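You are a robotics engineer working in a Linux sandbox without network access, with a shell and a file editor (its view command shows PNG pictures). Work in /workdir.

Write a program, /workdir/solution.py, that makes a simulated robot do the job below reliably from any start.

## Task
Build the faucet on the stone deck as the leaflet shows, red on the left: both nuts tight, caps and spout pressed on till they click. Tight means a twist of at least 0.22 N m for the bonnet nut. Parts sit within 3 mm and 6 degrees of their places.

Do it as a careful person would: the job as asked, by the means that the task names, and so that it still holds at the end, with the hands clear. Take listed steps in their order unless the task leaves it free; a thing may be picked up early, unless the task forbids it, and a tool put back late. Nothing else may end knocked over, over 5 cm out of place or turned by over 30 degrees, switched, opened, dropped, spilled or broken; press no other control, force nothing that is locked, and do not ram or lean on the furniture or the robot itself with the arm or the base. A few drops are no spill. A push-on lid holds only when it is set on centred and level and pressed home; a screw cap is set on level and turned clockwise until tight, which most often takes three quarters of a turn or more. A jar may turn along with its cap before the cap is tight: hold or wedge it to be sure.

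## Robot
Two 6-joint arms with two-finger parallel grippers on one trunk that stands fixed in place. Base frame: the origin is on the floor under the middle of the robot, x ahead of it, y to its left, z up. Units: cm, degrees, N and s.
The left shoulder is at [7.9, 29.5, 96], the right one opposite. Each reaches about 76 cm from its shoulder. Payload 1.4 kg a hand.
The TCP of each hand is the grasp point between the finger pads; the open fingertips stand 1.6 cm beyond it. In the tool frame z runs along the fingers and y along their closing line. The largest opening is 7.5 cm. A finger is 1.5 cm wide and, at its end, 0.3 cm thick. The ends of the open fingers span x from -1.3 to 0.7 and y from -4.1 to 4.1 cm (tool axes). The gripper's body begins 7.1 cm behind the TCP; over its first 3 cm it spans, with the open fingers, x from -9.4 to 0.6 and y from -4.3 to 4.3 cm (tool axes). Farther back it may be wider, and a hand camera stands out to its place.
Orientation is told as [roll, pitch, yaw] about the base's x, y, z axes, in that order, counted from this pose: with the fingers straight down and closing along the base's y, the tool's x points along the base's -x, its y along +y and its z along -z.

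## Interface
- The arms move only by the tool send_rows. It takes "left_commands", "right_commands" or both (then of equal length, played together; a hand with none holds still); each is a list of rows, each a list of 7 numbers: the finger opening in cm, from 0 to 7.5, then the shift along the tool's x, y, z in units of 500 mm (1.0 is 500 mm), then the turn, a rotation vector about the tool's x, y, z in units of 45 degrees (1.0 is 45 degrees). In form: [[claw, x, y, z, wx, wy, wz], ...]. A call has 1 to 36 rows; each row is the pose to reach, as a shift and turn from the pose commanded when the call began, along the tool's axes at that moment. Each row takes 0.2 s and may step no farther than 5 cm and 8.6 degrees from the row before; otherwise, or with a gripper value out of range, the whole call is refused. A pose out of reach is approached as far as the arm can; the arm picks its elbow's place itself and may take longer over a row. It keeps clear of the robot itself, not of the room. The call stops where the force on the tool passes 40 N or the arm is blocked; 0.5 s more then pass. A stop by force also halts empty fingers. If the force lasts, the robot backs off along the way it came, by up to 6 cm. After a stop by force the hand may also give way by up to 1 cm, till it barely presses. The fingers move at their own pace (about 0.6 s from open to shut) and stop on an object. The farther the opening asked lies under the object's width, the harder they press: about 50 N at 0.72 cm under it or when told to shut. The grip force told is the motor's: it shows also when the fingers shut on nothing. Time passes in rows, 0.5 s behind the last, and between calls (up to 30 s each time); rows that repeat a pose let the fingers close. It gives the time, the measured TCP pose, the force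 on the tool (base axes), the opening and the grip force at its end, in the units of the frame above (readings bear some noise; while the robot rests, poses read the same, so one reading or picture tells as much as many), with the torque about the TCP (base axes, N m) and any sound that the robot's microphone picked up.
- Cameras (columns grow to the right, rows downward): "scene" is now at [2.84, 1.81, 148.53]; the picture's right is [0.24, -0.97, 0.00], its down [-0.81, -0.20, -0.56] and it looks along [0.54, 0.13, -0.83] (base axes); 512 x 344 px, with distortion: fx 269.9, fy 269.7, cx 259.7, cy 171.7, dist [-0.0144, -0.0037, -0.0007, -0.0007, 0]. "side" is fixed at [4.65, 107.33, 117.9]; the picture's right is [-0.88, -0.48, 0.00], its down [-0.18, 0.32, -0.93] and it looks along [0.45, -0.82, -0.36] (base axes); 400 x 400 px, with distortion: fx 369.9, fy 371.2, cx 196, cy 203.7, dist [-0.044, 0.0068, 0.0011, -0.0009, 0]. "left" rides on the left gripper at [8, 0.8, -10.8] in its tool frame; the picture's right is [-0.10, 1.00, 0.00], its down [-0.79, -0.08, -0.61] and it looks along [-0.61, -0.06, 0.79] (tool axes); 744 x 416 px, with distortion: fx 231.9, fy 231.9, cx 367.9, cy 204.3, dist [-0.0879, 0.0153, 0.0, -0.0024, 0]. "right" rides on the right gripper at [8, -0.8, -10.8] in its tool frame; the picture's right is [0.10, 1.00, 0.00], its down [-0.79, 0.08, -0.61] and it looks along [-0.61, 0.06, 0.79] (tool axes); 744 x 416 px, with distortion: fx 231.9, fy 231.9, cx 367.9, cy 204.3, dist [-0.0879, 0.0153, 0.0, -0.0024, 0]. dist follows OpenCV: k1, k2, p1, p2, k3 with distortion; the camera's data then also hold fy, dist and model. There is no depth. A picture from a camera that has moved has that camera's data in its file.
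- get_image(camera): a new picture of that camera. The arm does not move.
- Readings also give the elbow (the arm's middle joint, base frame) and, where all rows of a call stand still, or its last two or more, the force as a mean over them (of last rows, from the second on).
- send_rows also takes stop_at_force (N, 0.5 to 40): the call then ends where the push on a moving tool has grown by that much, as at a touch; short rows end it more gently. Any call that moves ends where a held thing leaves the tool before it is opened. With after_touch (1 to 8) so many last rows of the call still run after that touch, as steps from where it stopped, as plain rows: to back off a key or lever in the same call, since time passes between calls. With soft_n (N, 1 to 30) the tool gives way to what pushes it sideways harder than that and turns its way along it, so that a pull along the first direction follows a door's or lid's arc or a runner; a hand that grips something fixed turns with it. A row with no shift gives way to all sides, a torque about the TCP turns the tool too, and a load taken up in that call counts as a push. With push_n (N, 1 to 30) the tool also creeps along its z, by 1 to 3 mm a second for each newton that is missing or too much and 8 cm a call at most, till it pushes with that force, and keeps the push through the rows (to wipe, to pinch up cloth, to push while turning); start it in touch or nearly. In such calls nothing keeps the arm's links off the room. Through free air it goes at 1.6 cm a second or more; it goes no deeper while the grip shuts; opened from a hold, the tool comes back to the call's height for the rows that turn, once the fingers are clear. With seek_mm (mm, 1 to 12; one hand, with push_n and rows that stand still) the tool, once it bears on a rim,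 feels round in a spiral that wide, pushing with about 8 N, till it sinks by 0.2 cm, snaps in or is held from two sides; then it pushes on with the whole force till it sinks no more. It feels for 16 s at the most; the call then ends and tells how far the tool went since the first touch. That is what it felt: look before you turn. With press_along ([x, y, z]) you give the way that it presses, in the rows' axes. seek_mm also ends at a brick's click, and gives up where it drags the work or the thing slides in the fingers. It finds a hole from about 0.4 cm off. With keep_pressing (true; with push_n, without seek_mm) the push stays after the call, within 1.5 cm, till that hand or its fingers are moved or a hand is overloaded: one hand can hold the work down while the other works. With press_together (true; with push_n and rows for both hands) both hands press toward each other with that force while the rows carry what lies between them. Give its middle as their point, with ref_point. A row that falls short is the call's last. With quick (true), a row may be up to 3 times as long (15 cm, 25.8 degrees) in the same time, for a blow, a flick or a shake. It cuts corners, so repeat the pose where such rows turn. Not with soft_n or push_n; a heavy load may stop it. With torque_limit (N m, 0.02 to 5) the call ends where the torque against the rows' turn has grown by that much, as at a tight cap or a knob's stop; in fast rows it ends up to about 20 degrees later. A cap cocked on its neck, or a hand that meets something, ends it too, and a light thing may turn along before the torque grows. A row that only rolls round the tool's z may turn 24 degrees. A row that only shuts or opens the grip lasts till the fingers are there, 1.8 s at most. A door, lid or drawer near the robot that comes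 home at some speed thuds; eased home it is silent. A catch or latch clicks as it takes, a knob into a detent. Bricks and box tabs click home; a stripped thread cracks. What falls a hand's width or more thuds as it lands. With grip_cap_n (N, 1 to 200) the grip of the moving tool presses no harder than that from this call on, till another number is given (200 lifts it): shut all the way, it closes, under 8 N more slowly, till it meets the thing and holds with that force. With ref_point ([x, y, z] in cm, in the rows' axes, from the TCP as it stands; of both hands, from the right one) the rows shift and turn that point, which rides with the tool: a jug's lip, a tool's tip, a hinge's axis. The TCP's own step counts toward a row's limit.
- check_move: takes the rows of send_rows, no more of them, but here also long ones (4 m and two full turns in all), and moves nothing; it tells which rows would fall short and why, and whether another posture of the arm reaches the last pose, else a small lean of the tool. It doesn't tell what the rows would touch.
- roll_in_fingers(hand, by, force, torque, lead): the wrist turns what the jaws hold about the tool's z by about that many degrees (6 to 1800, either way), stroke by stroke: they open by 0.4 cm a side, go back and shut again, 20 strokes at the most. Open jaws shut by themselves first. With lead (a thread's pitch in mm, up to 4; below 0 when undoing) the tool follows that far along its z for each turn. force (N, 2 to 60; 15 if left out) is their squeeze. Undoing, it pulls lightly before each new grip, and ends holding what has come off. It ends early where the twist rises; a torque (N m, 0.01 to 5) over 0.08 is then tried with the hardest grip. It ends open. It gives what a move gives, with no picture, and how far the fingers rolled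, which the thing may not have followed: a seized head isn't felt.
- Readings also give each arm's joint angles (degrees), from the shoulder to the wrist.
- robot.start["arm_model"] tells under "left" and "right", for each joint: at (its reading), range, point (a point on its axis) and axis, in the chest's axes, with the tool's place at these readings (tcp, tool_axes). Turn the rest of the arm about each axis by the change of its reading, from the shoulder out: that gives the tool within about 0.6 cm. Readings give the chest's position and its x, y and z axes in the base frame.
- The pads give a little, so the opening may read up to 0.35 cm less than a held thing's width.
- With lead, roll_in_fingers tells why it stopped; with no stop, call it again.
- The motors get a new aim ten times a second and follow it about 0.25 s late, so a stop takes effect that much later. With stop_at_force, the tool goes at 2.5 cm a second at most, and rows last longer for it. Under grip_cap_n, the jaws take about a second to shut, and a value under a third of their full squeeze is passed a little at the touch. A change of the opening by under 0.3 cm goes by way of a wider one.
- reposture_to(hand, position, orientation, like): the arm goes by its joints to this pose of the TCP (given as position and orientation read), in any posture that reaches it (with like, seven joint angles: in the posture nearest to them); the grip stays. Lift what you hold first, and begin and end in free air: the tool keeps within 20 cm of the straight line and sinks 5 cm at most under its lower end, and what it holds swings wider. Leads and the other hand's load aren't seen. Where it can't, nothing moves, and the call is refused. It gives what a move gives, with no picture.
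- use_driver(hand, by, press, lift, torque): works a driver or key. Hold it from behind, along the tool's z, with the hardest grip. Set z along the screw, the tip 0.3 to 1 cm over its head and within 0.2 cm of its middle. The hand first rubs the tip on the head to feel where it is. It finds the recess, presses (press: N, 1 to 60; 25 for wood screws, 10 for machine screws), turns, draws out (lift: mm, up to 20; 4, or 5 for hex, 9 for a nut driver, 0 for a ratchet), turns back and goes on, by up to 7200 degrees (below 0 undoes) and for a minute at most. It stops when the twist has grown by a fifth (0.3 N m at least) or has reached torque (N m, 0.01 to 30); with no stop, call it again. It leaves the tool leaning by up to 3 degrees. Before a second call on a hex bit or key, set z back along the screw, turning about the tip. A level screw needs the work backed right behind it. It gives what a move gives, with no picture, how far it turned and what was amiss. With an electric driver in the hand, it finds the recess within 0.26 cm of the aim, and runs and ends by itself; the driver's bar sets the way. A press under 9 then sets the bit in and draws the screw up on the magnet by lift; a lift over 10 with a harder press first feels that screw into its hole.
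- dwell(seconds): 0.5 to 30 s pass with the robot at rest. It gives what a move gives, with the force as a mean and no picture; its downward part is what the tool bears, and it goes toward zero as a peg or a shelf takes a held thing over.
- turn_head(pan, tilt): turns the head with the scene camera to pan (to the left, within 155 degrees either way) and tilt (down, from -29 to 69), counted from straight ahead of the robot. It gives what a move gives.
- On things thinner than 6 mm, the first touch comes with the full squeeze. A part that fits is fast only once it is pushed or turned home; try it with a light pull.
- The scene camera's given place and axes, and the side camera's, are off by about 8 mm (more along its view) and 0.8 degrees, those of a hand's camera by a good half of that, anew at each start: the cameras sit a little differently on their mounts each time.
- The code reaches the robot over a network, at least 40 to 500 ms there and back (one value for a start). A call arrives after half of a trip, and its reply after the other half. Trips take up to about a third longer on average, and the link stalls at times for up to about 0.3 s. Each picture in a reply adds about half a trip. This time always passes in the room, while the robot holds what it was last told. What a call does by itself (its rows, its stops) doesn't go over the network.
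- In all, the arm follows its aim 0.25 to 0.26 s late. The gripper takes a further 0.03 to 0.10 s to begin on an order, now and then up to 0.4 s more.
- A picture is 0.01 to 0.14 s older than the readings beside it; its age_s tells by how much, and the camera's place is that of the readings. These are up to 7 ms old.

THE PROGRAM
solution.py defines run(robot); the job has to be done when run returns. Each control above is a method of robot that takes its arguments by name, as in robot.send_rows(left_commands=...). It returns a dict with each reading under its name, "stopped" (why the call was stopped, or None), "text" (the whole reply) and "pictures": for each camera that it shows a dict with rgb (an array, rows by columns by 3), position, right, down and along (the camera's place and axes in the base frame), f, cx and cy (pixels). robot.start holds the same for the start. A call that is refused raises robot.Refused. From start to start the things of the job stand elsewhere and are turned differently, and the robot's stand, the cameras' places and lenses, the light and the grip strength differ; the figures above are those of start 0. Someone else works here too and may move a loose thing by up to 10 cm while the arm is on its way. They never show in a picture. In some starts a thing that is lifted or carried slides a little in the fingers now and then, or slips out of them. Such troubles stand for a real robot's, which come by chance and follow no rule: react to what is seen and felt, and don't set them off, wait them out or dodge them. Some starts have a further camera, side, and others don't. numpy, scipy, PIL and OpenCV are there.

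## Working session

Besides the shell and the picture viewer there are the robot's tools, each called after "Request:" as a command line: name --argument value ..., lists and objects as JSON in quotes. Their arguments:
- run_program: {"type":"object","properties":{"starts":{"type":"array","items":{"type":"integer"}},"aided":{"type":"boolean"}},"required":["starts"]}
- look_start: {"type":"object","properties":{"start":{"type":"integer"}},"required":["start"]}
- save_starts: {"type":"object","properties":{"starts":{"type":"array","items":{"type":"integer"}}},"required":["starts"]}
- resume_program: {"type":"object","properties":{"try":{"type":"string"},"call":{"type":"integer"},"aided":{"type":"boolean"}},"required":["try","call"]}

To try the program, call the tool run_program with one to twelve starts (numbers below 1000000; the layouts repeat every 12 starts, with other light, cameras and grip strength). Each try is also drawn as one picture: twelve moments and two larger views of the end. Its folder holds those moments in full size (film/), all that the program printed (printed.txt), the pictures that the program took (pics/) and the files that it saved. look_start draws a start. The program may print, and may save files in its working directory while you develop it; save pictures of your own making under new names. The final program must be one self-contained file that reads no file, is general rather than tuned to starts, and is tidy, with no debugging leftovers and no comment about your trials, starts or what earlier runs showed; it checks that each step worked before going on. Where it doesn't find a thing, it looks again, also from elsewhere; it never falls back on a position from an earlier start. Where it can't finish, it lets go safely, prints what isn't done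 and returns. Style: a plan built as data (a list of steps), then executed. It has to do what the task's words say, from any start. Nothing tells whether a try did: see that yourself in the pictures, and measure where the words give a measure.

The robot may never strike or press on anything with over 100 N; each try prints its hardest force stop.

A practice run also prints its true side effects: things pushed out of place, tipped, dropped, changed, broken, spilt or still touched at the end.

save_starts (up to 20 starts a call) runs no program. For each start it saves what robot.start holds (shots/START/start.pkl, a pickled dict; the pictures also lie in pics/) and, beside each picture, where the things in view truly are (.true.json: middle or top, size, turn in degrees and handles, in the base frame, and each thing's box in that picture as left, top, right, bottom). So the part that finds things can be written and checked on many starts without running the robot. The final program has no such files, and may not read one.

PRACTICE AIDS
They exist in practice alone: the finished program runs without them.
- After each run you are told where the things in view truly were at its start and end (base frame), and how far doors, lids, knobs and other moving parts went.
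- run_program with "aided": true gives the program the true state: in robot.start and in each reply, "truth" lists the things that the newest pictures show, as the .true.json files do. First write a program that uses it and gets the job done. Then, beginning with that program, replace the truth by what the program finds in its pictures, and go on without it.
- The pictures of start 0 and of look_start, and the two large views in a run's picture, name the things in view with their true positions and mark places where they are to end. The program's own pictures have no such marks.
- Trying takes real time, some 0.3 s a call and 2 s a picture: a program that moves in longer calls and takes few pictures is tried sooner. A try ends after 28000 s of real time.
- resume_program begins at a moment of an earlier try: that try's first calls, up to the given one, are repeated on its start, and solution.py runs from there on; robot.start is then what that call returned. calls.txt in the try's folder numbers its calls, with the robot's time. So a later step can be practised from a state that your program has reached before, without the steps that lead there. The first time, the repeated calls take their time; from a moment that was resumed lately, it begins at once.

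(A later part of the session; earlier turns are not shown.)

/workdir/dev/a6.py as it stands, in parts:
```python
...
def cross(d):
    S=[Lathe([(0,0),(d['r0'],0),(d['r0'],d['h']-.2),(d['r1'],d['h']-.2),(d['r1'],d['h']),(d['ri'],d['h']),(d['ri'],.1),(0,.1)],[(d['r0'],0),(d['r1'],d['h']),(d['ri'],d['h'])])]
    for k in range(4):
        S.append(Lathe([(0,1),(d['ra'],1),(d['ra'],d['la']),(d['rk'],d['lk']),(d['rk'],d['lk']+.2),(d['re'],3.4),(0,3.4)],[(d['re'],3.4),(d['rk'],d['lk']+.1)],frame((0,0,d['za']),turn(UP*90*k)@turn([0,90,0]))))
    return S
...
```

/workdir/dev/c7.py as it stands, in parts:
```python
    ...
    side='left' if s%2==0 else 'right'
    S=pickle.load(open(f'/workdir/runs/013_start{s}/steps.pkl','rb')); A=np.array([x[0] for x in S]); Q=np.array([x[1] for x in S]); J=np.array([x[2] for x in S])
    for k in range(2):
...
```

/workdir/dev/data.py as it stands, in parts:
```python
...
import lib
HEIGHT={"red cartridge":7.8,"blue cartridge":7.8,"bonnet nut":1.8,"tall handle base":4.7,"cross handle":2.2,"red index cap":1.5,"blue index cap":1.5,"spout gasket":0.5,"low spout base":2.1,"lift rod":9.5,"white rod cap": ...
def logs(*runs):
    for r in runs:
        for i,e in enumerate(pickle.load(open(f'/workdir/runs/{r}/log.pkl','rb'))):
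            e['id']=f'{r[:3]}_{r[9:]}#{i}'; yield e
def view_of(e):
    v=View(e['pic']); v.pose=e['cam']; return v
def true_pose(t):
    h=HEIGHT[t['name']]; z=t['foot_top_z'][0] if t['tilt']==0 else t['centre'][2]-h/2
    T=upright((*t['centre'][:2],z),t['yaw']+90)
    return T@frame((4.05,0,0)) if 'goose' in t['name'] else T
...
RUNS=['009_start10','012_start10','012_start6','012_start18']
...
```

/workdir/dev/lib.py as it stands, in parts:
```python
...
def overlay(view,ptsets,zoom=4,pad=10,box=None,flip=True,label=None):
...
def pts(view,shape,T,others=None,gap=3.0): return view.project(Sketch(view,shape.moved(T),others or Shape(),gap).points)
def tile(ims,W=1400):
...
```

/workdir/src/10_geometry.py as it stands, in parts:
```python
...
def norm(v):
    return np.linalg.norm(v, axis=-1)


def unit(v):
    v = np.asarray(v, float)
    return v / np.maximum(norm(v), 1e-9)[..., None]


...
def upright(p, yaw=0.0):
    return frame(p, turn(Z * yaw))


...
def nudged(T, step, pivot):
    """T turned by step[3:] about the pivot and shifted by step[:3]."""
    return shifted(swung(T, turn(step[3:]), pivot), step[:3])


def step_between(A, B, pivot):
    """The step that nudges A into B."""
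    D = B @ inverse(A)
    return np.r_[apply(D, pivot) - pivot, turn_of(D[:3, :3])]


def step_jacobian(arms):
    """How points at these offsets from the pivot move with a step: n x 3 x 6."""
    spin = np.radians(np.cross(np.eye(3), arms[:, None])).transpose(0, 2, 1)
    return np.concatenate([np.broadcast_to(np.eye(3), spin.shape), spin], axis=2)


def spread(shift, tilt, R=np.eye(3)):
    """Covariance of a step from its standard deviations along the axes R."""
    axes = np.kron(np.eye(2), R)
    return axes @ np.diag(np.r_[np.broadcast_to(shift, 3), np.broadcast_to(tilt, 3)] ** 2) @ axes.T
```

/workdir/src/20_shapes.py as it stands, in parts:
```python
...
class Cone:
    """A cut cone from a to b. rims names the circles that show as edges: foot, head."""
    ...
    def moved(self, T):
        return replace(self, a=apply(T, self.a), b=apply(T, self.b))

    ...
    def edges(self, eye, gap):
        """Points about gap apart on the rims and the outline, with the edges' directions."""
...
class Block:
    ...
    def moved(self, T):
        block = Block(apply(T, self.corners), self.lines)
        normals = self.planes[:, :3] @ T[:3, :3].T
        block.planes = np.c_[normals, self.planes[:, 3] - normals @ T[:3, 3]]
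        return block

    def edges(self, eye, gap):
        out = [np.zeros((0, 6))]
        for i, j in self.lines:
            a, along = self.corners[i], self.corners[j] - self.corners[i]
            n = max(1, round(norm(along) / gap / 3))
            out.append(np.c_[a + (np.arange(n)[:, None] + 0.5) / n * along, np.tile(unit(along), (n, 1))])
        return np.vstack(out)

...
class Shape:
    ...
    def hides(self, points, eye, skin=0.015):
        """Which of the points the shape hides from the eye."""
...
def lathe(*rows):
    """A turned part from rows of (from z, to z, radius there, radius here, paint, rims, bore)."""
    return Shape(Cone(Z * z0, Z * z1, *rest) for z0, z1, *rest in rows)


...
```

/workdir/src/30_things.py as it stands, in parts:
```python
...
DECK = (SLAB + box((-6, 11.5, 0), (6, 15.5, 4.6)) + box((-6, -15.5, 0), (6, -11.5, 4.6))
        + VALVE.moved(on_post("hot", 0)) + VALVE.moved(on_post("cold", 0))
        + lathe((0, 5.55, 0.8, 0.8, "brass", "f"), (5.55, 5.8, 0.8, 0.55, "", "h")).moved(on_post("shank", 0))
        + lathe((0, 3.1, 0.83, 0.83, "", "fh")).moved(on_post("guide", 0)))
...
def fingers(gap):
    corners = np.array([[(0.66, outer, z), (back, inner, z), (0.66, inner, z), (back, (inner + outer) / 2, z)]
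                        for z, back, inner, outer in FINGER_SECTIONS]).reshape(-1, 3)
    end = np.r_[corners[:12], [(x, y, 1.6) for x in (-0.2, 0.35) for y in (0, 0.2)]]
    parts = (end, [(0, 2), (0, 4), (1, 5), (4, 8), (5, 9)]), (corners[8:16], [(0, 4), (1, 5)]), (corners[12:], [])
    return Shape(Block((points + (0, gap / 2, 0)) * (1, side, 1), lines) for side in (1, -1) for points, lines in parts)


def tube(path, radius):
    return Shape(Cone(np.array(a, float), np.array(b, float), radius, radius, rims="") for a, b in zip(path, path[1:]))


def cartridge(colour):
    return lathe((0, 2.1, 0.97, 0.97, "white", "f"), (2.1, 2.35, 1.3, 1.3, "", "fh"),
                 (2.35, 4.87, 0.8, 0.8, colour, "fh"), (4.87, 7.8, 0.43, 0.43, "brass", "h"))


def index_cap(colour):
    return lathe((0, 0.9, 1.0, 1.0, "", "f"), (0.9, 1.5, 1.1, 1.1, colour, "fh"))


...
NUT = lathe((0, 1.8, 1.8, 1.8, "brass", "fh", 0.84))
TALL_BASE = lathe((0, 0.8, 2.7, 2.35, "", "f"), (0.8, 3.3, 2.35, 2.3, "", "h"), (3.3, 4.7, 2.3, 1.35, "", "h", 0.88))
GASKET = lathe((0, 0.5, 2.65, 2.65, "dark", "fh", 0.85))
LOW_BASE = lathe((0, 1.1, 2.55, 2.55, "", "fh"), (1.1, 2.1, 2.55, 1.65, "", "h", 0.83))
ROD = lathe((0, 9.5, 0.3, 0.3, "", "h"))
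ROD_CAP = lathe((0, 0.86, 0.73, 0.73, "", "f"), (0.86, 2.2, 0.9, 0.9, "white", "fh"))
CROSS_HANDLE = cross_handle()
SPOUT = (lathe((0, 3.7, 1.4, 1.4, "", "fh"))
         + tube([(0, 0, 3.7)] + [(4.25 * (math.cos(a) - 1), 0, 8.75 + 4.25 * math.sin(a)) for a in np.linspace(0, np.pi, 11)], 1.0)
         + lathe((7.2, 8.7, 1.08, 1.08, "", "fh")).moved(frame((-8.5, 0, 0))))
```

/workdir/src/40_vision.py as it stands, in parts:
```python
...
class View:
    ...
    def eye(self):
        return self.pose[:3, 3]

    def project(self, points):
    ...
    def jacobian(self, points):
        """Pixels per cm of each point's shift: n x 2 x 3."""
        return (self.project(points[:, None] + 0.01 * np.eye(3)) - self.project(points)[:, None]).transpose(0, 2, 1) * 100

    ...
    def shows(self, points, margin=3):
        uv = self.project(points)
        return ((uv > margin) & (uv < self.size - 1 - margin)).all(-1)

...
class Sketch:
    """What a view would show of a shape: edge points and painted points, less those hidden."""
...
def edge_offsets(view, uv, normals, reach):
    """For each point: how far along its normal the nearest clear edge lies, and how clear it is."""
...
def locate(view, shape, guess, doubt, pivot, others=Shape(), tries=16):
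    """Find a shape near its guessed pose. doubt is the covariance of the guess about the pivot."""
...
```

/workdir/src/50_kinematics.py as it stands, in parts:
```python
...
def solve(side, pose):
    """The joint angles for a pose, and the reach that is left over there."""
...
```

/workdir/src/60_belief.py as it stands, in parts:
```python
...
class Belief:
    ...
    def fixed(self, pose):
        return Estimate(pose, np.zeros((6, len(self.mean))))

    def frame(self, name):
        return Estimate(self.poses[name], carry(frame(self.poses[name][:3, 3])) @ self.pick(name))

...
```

```bash
cd /workdir
cd dev; cat > fit.py <<'EOF'
from data import *
SHAPE={"red cartridge":cartridge("red"),"blue cartridge":cartridge("blue"),"bonnet nut":NUT,"tall handle base":TALL_BASE,"cross handle":CROSS_HANDLE,"red index cap":index_cap("red"),"blue index cap":index_cap("blue"),"spout gasket":GASKET,"low spout base":LOW_BASE,"lift rod":ROD,"white rod cap":ROD_CAP,"gooseneck spout":SPOUT,"faucet deck":DECK}
def occluders(e,t,v):
    S=fingers(e['gap']).moved(e['hand'])
    for o in e['truth']:
        if o is not t and o['tilt']<10 and norm(np.array(o['centre'])-v.eye)<norm(np.array(t['centre'])-v.eye)+12: S=S+SHAPE[o['name']].moved(true_pose(o))
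    return S
def collect(name,runs,maxd=30,maxn=40,tilt=5,mind=10):
    out=[]
    for e in logs(*runs):
        if 'cam' not in e: continue
        v=None
        for t in e['truth'] or []:
            if name in t['name'] and t['tilt']<=tilt:
                v=v or view_of(e); c=np.array(t['centre']); d=norm(c-v.eye)
                if mind<d<maxd and v.shows(c,25):
                    T=true_pose(t); O=occluders(e,t,v)
                    if Sketch(v,SHAPE[t['name']].moved(T),O).share>0.6:
                        sure='faucet deck' in e.get('names',[]) or e['tag']=='survey'
                        out.append(dict(e=e,v=v,t=t,T0=T,T=T,O=O,d=d,sd=np.r_[[0.08 if sure else 0.25]*3,[0.5+t['tilt']]*2,1.0]))
    out.sort(key=lambda s:s['d']+(0 if s['sd'][0]<0.1 else 6)); return out[:maxn]
def fit(build,dims,free,S,reaches=(5,4,3,2,2,1.5,1.5),dsd=0.15):
    dims=dict(dims); d0=dict(dims); n=len(free)
    for reach in reaches:
        H=np.eye(n)/dsd**2; g=np.array([d0[k]-dims[k] for k in free])/dsd**2; keep=[]
        for s in S:
            v,T=s['v'],s['T']; gap=2.5*s['d']/232
            geo=lambda d:np.vstack([p.edges(v.eye,gap) for p in build(d).moved(T).pieces])
            E=geo(dims); ok=~(build(dims).moved(T)+s['O']).hides(E[:,:3],v.eye)&v.shows(E[:,:3],5); P=E[ok,:3]
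            uv=v.project(P); al=unit(v.project(P+0.02*E[ok,3:])-uv); N=al[:,::-1]*(1,-1)
            off,clear=edge_offsets(v,uv,N,reach); piv=np.array(s['t']['centre'])
            B=np.einsum('ni,nij->nj',N,v.jacobian(P)); Jp=np.einsum('nj,njk->nk',B,step_jacobian(P-piv)); Jd=np.zeros((len(P),n))
            for i,k in enumerate(free):
                for eps in (1e-4,-1e-4):
                    E2=geo({**dims,k:dims[k]+eps})
                    if len(E2)==len(E): Jd[:,i]=(B*(E2[ok,:3]-P)).sum(1)/eps; break
            w=clear/(1+(off/(0.45*reach))**2)*min(1,60/len(P))/0.25
            A=Jp.T@(Jp*w[:,None])+np.diag(s['sd']**-2.); b=Jp.T@(w*off)-step_between(s['T0'],T,piv)/s['sd']**2; C=Jp.T@(Jd*w[:,None])
            H+=Jd.T@(Jd*w[:,None])-C.T@np.linalg.solve(A,C); g+=Jd.T@(w*off)-C.T@np.linalg.solve(A,b); keep.append((A,b,C,piv))
        x=np.linalg.solve(H,g)
        for k,dx in zip(free,x): dims[k]+=dx
        for s,(A,b,C,piv) in zip(S,keep): s['T']=nudged(s['T'],np.linalg.solve(A,b-C@x),piv)
    sd=np.sqrt(np.diag(np.linalg.inv(H)))
    print(len(S),'views',' '.join(f'{k}={dims[k]:.3f}({v:.2f})' for k,v in zip(free,sd)))
    R=np.array([(lambda st,ray:(st[:3]@ray,st[:3]@np.cross(Z,ray),st[2]))(step_between(s['T0'],s['T'],np.array(s['t']['centre'])),unit((np.array(s['t']['centre'])-s['v'].eye)*(1,1,0))) for s in S])
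    print('   depth/side/z residual mean',R.mean(0),'sd',R.std(0))
    return dims
def show(build,dims,S,idx,size=250):
    ims=[]
    for i in idx:
        if i>=len(S): continue
        s=S[i]; P=pts(s['v'],build(dims),s['T'],s['O'],3.5); z=int(np.clip(size/(np.ptp(P,axis=0).max()+12),2,9))
        ims.append(overlay(s['v'],[P],z,6,label=f"{s['e']['id']} {s['d']:.0f}"))
    return ims
ALL=RUNS+[f'013_start{s}' for s in range(12)]
EOF
cat > f1.py <<'EOF'
from fit import *
ims=[]
def go(name,build,dims,fixed='',idx=(0,4,9,16),**kw):
    S=collect(name,ALL,**kw); print(name,end=': '); d=fit(build,dims,[k for k in dims if k not in fixed.split()],S); ims.extend(show(build,d,S,idx)); return d
go('gasket',lambda d:lathe((0,d['h'],d['r'],d['r'],'dark','fh',d['b'])),dict(h=0.5,r=2.8,b=0.9),'h')
go('low',lambda d:lathe((0,d['z'],d['r'],d['r'],'','fh'),(d['z'],d['h'],d['r'],d['t'],'','h',d['b'])),dict(z=1.1,h=2.1,r=2.7,t=1.7,b=0.9))
go('tall',lambda d:lathe((0,d['z0'],d['r0'],d['r1'],'','f'),(d['z0'],d['z'],d['r1'],d['r2'],'','h'),(d['z'],d['h'],d['r2'],d['t'],'','h',d['b'])),dict(z0=.8,z=3.3,h=4.7,r0=2.7,r1=2.4,r2=2.3,t=1.35,b=0.9))
go('nut',lambda d:lathe((0,d['h'],d['r'],d['r'],'brass','fh',d['b'])),dict(h=1.8,r=1.85,b=0.88))
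cv2.imwrite('/workdir/v/f1.png',tile(ims,1150))
EOF
time python3 f1.py
```

```text
gasket: 22 views r=2.753(0.01) b=0.841(0.00)
   depth/side/z residual mean [-0.08  0.02  0.03] sd [0.23 0.17 0.16]
low: 11 views z=1.208(0.01) h=2.107(0.01) r=2.687(0.01) t=1.796(0.01) b=0.834(0.01)
   depth/side/z residual mean [-0.06 -0.05  0.01] sd [0.09 0.1  0.09]
tall: 25 views z0=1.140(0.05) z=3.221(0.01) h=4.615(0.01) r0=2.729(0.01) r1=2.351(0.01) r2=2.368(0.01) t=1.357(0.00) b=0.889(0.00)
   depth/side/z residual mean [ 0.05 -0.04  0.08] sd [0.11 0.08 0.15]
nut: 40 views h=1.774(0.00) r=1.837(0.00) b=0.892(0.00)
   depth/side/z residual mean [-0.05  0.07 -0.01] sd [0.14 0.08 0.12]
real	0m5.457s
user	0m4.634s
sys	0m0.609s
```

View /workdir/v/f1.png

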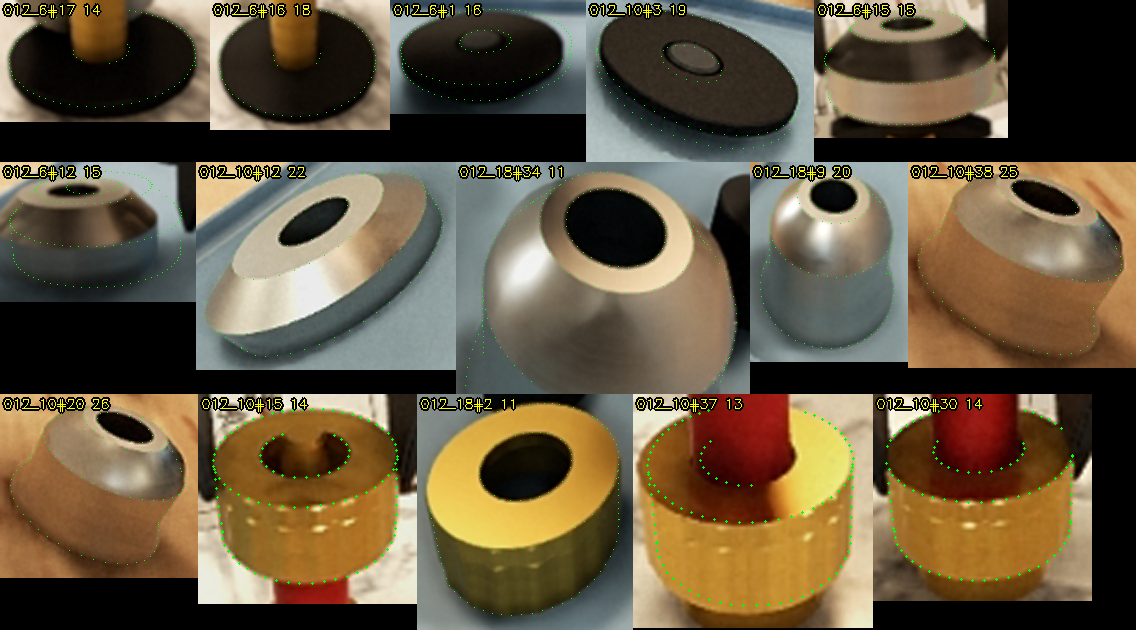

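```bash
cd /workdir/dev; cat > c1.py <<'EOF'
from fit import *
ims=[]
for n,idx,pad in (('cartridge',(0,6),8),('cross',(0,3,12),8),('index',(0,4,9),8),('white',(0,3,6),8),('lift rod',(0,5),25),('goose',(0,2),14)):
    S=collect(n,ALL,maxd=34,mind=7); S.sort(key=lambda s:s['d']); print(n,len(S))
    for i in idx:
        if i>=len(S): continue
        s=S[i]; P=pts(s['v'],SHAPE[s['t']['name']],s['T'],gap=4); w=np.ptp(P,axis=0).max()+2*pad; z=int(np.clip(330/w,2,7))
        ims.append(overlay(s['v'],[],z,box=np.r_[P.min(0)-pad,P.max(0)+pad],label=f"{s['e']['id']} {s['d']:.0f}"))
cv2.imwrite('/workdir/v/c1.png',tile(ims,1200))
EOF
python3 c1.py
```

```text
cartridge 40
cross 30
index 23
white 31
lift rod 17
goose 36
```

View /workdir/v/c1.png

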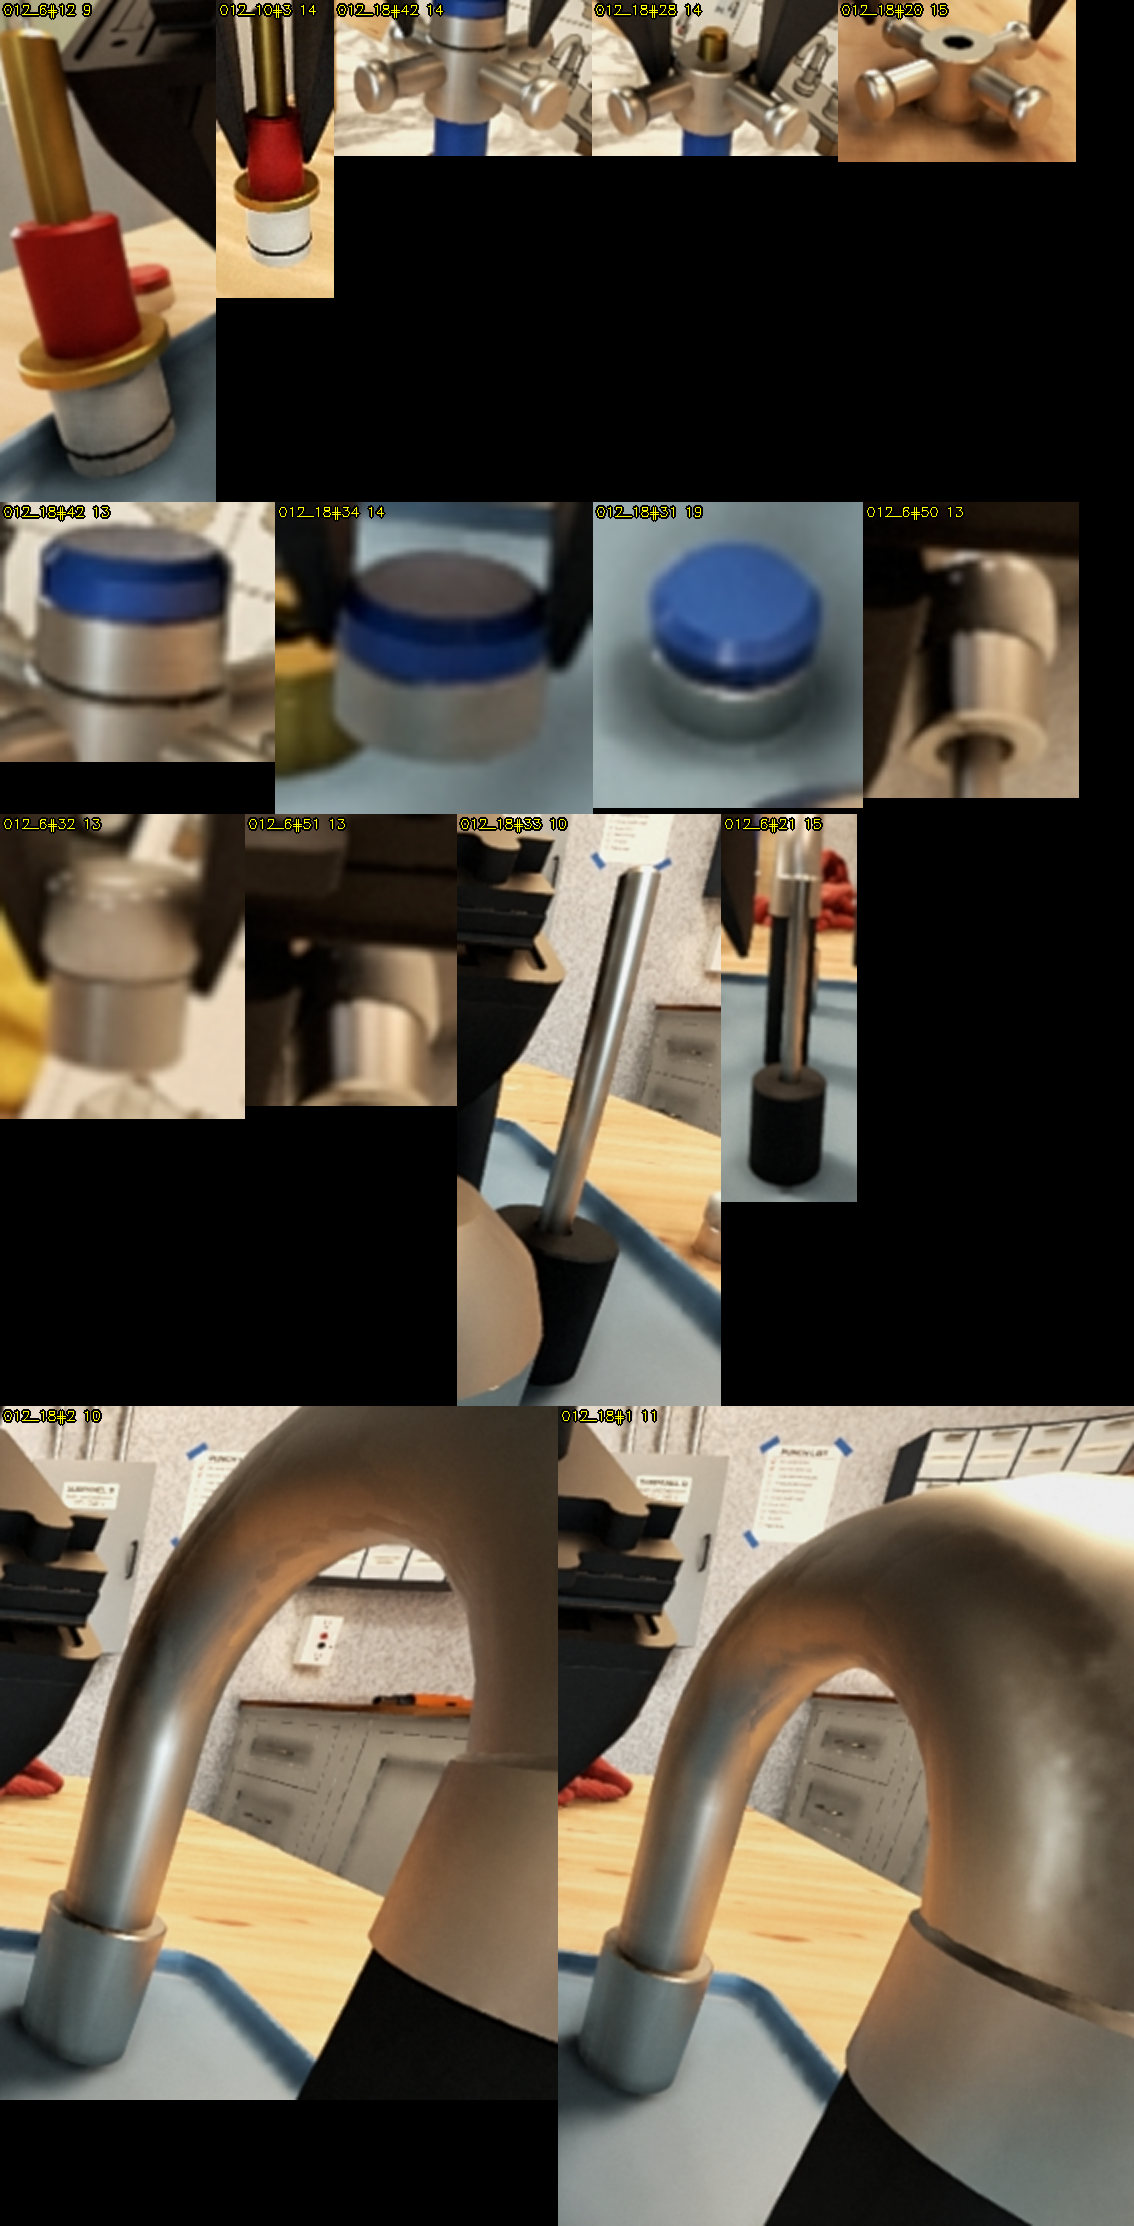

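```bash
cd /workdir/dev; cat >> fit.py <<'EOF'
def start(build,dims,S,least=0.35):
    out=[]
    for s in S:
        m=locate(s['v'],build(dims),s['T0'],spread(np.maximum(s['sd'][:3]*1.5,0.15),s['sd'][3:]),np.array(s['t']['centre']),s['O'],6); s['T']=m.pose; s['score']=m.score
        if m.score>least and norm(step_between(s['T0'],m.pose,np.array(s['t']['centre']))[:3])<0.5: out.append(s)
    return out
ims=[]
def go(name,build,dims,fixed='',idx=(0,5,12),runs=None,size=230,**kw):
    S0=collect(name,runs or ALL,**kw); print(name,end=': '); free=[k for k in dims if k not in fixed.split()]
    S=start(build,dims,S0,0.3); d=fit(build,dims,free,S,(3,2,2,1.5)); S=start(build,d,S0,0.4); d=fit(build,d,free,S,(2,1.5,1.5))
    print('   scores',np.percentile([s['score'] for s in S0],[10,50,90])); ims.extend(show(build,d,S,idx,size)); return d
def cross(d):
    shape = lathe((0, d['z'], d['r'], d['r'], "", "f"), (d['z'], d['h'], d['R'], d['R'], "", "fh", d['b']))
    arm = Shape([Cone(np.array([1.0, 0, d['az']]), np.array([d['k'], 0, d['az']]), d['ar'], d['ar'], rims=""), Cone(np.array([d['k'], 0, d['az']]), np.array([d['e'], 0, d['az']]), d['kr'], d['kr'], rims="f"),
                 Cone(np.array([d['e'], 0, d['az']]), np.array([d['E'], 0, d['az']]), d['kr'], d['er'], rims="h")])
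    for yaw in (0, 90, 180, 270): shape += arm.moved(upright((0, 0, 0), yaw))
    return shape
def spout(d):
    return (lathe((0, d['hh'], d['hr'], d['hr'], "", "fh"))
         + tube([(0, 0, d['hh'])] + [(d['R'] * (math.cos(a) - 1), 0, d['z'] + d['R'] * math.sin(a)) for a in np.linspace(0, np.pi, 11)], d['r'])
         + lathe((d['o0'], d['o1'], d['orr'], d['orr'], "", "fh")).moved(frame((-2*d['R'], 0, 0))))
EOF
cat > f1.py <<'EOF'
from fit import *
go('gasket',lambda d:lathe((0,d['h'],d['r'],d['r'],'dark','fh',d['b'])),dict(h=0.5,r=2.76,b=0.85),'h',idx=(2,))
go('low',lambda d:lathe((0,d['z'],d['r'],d['r'],'','fh'),(d['z'],d['h'],d['r'],d['t'],'','h',d['b'])),dict(z=1.2,h=2.1,r=2.7,t=1.8,b=0.85),idx=())
go('tall',lambda d:lathe((0,d['z0'],d['r0'],d['r1'],'','f'),(d['z0'],d['z'],d['r1'],d['r1'],'','h'),(d['z'],d['h'],d['r1'],d['t'],'','h',d['b'])),dict(z0=1.1,z=3.3,h=4.7,r0=2.7,r1=2.37,t=1.36,b=0.89),idx=())
go('nut',lambda d:lathe((0,d['h'],d['r'],d['r'],'brass','fh',d['b'])),dict(h=1.8,r=1.85,b=0.88),idx=(3,))
go('cartridge',lambda d:lathe((0,d['z1'],d['r0'],d['r0'],'white','f'),(d['z1'],d['z2'],d['r1'],d['r1'],'','fh'),(d['z2'],d['z3'],d['r2'],d['r2'],'','fh'),(d['z3'],d['h'],d['r3'],d['r3'],'brass','h')),dict(z1=2.1,z2=2.35,z3=4.87,h=7.8,r0=.97,r1=1.3,r2=.8,r3=.43),maxn=80,size=300)
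go('cross',cross,dict(z=1.95,r=1.0,h=2.2,R=1.2,b=0.45,az=1.35,k=2.9,ar=0.5,e=3.25,kr=0.62,E=3.4,er=0.48))
go('index',lambda d:lathe((0,d['z'],d['r'],d['r'],'','f'),(d['z'],d['z2'],d['r'],d['r'],'','f'),(d['z2'],d['h'],d['r'],d['t'],'','h')),dict(z=0.8,z2=1.25,h=1.5,r=1.1,t=0.88))
go('white',lambda d:lathe((0,d['z'],d['r'],d['r'],'','f'),(d['z'],d['z2'],d['R'],d['R'],'','f'),(d['z2'],d['h'],d['R'],d['t'],'','h')),dict(z=1.0,z2=1.9,h=2.2,r=.73,R=0.9,t=0.6))
go('lift rod',lambda d:lathe((d['hh'],d['h'],d['r'],d['r'],'','h'),(0,d['hh'],d['hr'],d['hr'],'dark','fh')),dict(h=9.5,r=.3,hh=2.5,hr=1.1),runs=['012_start18']+ALL[4:],maxd=36,idx=(0,2))
go('goose',spout,dict(hh=3.7,hr=1.4,R=4.25,z=8.75,r=1.0,o0=7.2,o1=8.7,orr=1.08),mind=12,size=300)
cv2.imwrite('/workdir/v/f1.png',tile(ims,1200))
EOF
time python3 f1.py
```

```text
gasket: 18 views r=2.746(0.01) b=0.832(0.00)
   depth/side/z residual mean [ 0.03 -0.02  0.01] sd [0.07 0.11 0.1 ]
18 views r=2.746(0.01) b=0.835(0.00)
   depth/side/z residual mean [ 0.04 -0.02  0.01] sd [0.07 0.11 0.1 ]
   scores [0.76 0.85 0.92]
low: 7 views z=1.208(0.01) h=2.105(0.01) r=2.680(0.01) t=1.791(0.01) b=0.831(0.01)
   depth/side/z residual mean [-0.04 -0.09  0.01] sd [0.04 0.09 0.06]
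7 views z=1.207(0.01) h=2.104(0.01) r=2.678(0.01) t=1.790(0.01) b=0.830(0.01)
   depth/side/z residual mean [-0.04 -0.09  0.02] sd [0.05 0.09 0.07]
   scores [0.82 0.87 0.97]
tall: 21 views z0=1.181(0.05) z=3.246(0.01) h=4.646(0.01) r0=2.729(0.01) r1=2.368(0.01) t=1.357(0.00) b=0.890(0.00)
   depth/side/z residual mean [ 0.03 -0.04  0.06] sd [0.12 0.11 0.13]
20 views z0=1.166(0.05) z=3.232(0.01) h=4.636(0.01) r0=2.733(0.01) r1=2.369(0.01) t=1.358(0.00) b=0.891(0.00)
   depth/side/z residual mean [ 0.05 -0.06  0.07] sd [0.12 0.09 0.13]
   scores [0.27 0.79 0.85]
nut: 35 views h=1.776(0.00) r=1.842(0.00) b=0.895(0.00)
   depth/side/z residual mean [-0.09  0.08  0.01] sd [0.16 0.09 0.06]
33 views h=1.775(0.00) r=1.840(0.00) b=0.894(0.00)
   depth/side/z residual mean [-0.07  0.07  0.02] sd [0.12 0.09 0.06]
   scores [0.72 0.78 0.97]
cartridge: 56 views z1=2.143(0.01) z2=2.383(0.01) z3=4.805(0.01) h=7.704(0.01) r0=0.979(0.00) r1=1.308(0.00) r2=0.801(0.00) r3=0.427(0.00)
   depth/side/z residual mean [0.02 0.03 0.02] sd [0.18 0.12 0.12]
53 views z1=2.154(0.01) z2=2.388(0.01) z3=4.773(0.01) h=7.667(0.01) r0=0.978(0.00) r1=1.309(0.00) r2=0.801(0.00) r3=0.428(0.00)
   depth/side/z residual mean [0.05 0.03 0.04] sd [0.14 0.11 0.11]
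   scores [0.41 0.59 0.7 ]
cross: 10 views z=2.042(0.02) r=1.162(0.01) h=2.164(0.01) R=1.161(0.01) b=0.442(0.01) az=1.355(0.01) k=2.892(0.01) ar=0.487(0.00) e=3.232(0.03) kr=0.674(0.00) E=3.346(0.01) er=0.570(0.01)
   depth/side/z residual mean [0.03 0.01 0.04] sd [0.06 0.05 0.15]
7 views z=2.045(0.02) r=1.191(0.01) h=2.135(0.01) R=1.153(0.01) b=0.436(0.01) az=1.340(0.01) k=2.909(0.01) ar=0.496(0.00) e=3.220(0.04) kr=0.689(0.01) E=3.354(0.01) er=0.574(0.01)
   depth/side/z residual mean [ 0.05 -0.02  0.16] sd [0.05 0.08 0.16]
   scores [0.33 0.5  0.73]
index: 8 views z=0.845(0.01) z2=1.133(0.03) h=1.431(0.01) r=1.095(0.01) t=0.892(0.01)
   depth/side/z residual mean [-0.03 -0.09  0.02] sd [0.05 0.06 0.1 ]
11 views z=0.854(0.01) z2=1.118(0.03) h=1.436(0.01) r=1.088(0.00) t=0.888(0.01)
   depth/side/z residual mean [-0.02 -0.08 -0.03] sd [0.13 0.1  0.13]
   scores [0.39 0.44 0.5 ]
white: 10 views z=1.039(0.01) z2=1.993(0.02) h=2.227(0.01) r=0.783(0.00) R=0.860(0.01) t=0.551(0.01)
   depth/side/z residual mean [ 0.01 -0.04 -0.04] sd [0.06 0.11 0.13]
2 views z=1.053(0.01) z2=1.968(0.03) h=2.208(0.02) r=0.774(0.01) R=0.863(0.01) t=0.487(0.02)
   depth/side/z residual mean [-0.08 -0.14  0.15] sd [0.11 0.17 0.15]
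   scores [0.28 0.33 0.38]
lift rod: 2 views h=9.323(0.07) r=0.295(0.00) hh=2.457(0.04) hr=1.155(0.01)
   depth/side/z residual mean [-0.06  0.09 -0.03] sd [0.01 0.01 0.01]
5 views h=9.358(0.05) r=0.297(0.00) hh=2.520(0.03) hr=1.166(0.01)
   depth/side/z residual mean [-0.01  0.01  0.18] sd [0.06 0.07 0.19]
   scores [0.22 0.8  0.84]
goose: 9 views hh=3.871(0.02) hr=1.418(0.01) R=4.160(0.01) z=8.779(0.03) r=1.059(0.00) o0=7.307(0.04) o1=8.882(0.04) orr=1.118(0.01)
   depth/side/z residual mean [-0.01 -0.14  0.  ] sd [0.12 0.12 0.15]
4 views hh=4.046(0.06) hr=1.412(0.01) R=4.133(0.02) z=8.679(0.05) r=1.082(0.00) o0=7.314(0.07) o1=9.048(0.07) orr=1.159(0.01)
   depth/side/z residual mean [ 0.04 -0.02  0.03] sd [0.15 0.11 0.1 ]
   scores [0.13 0.36 0.48]
real	0m38.853s
user	0m35.930s
sys	0m2.910s
```

View /workdir/v/f1.png

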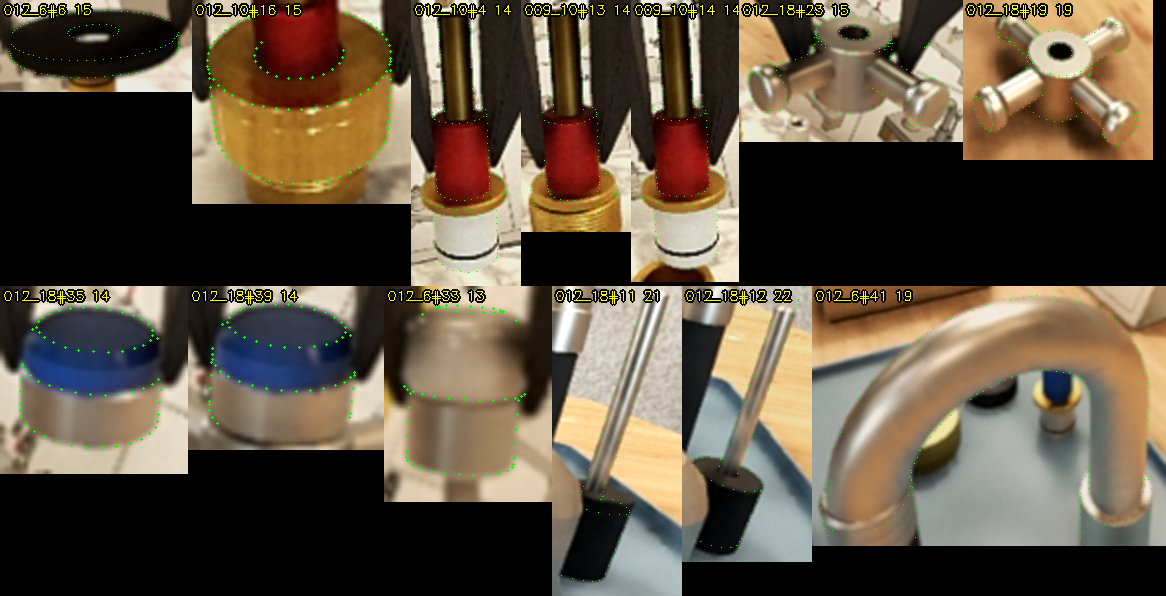

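```bash
cd /workdir/dev; cat > c8.py <<'EOF'
from fit import *
L=list(logs('013_start11'))
a=cv2.resize(L[0]['pic']['rgb'][20:290,30:480,::-1],None,fx=1.54,fy=1.54,interpolation=cv2.INTER_CUBIC)[:416]
ims=[a]+[L[i]['pic']['rgb'][::-1,::-1,::-1] for i in (1,4,7)]
cv2.imwrite('/workdir/v/c8.png',tile(ims,1500))
EOF
python3 c8.py
```

```text
(no output)
```

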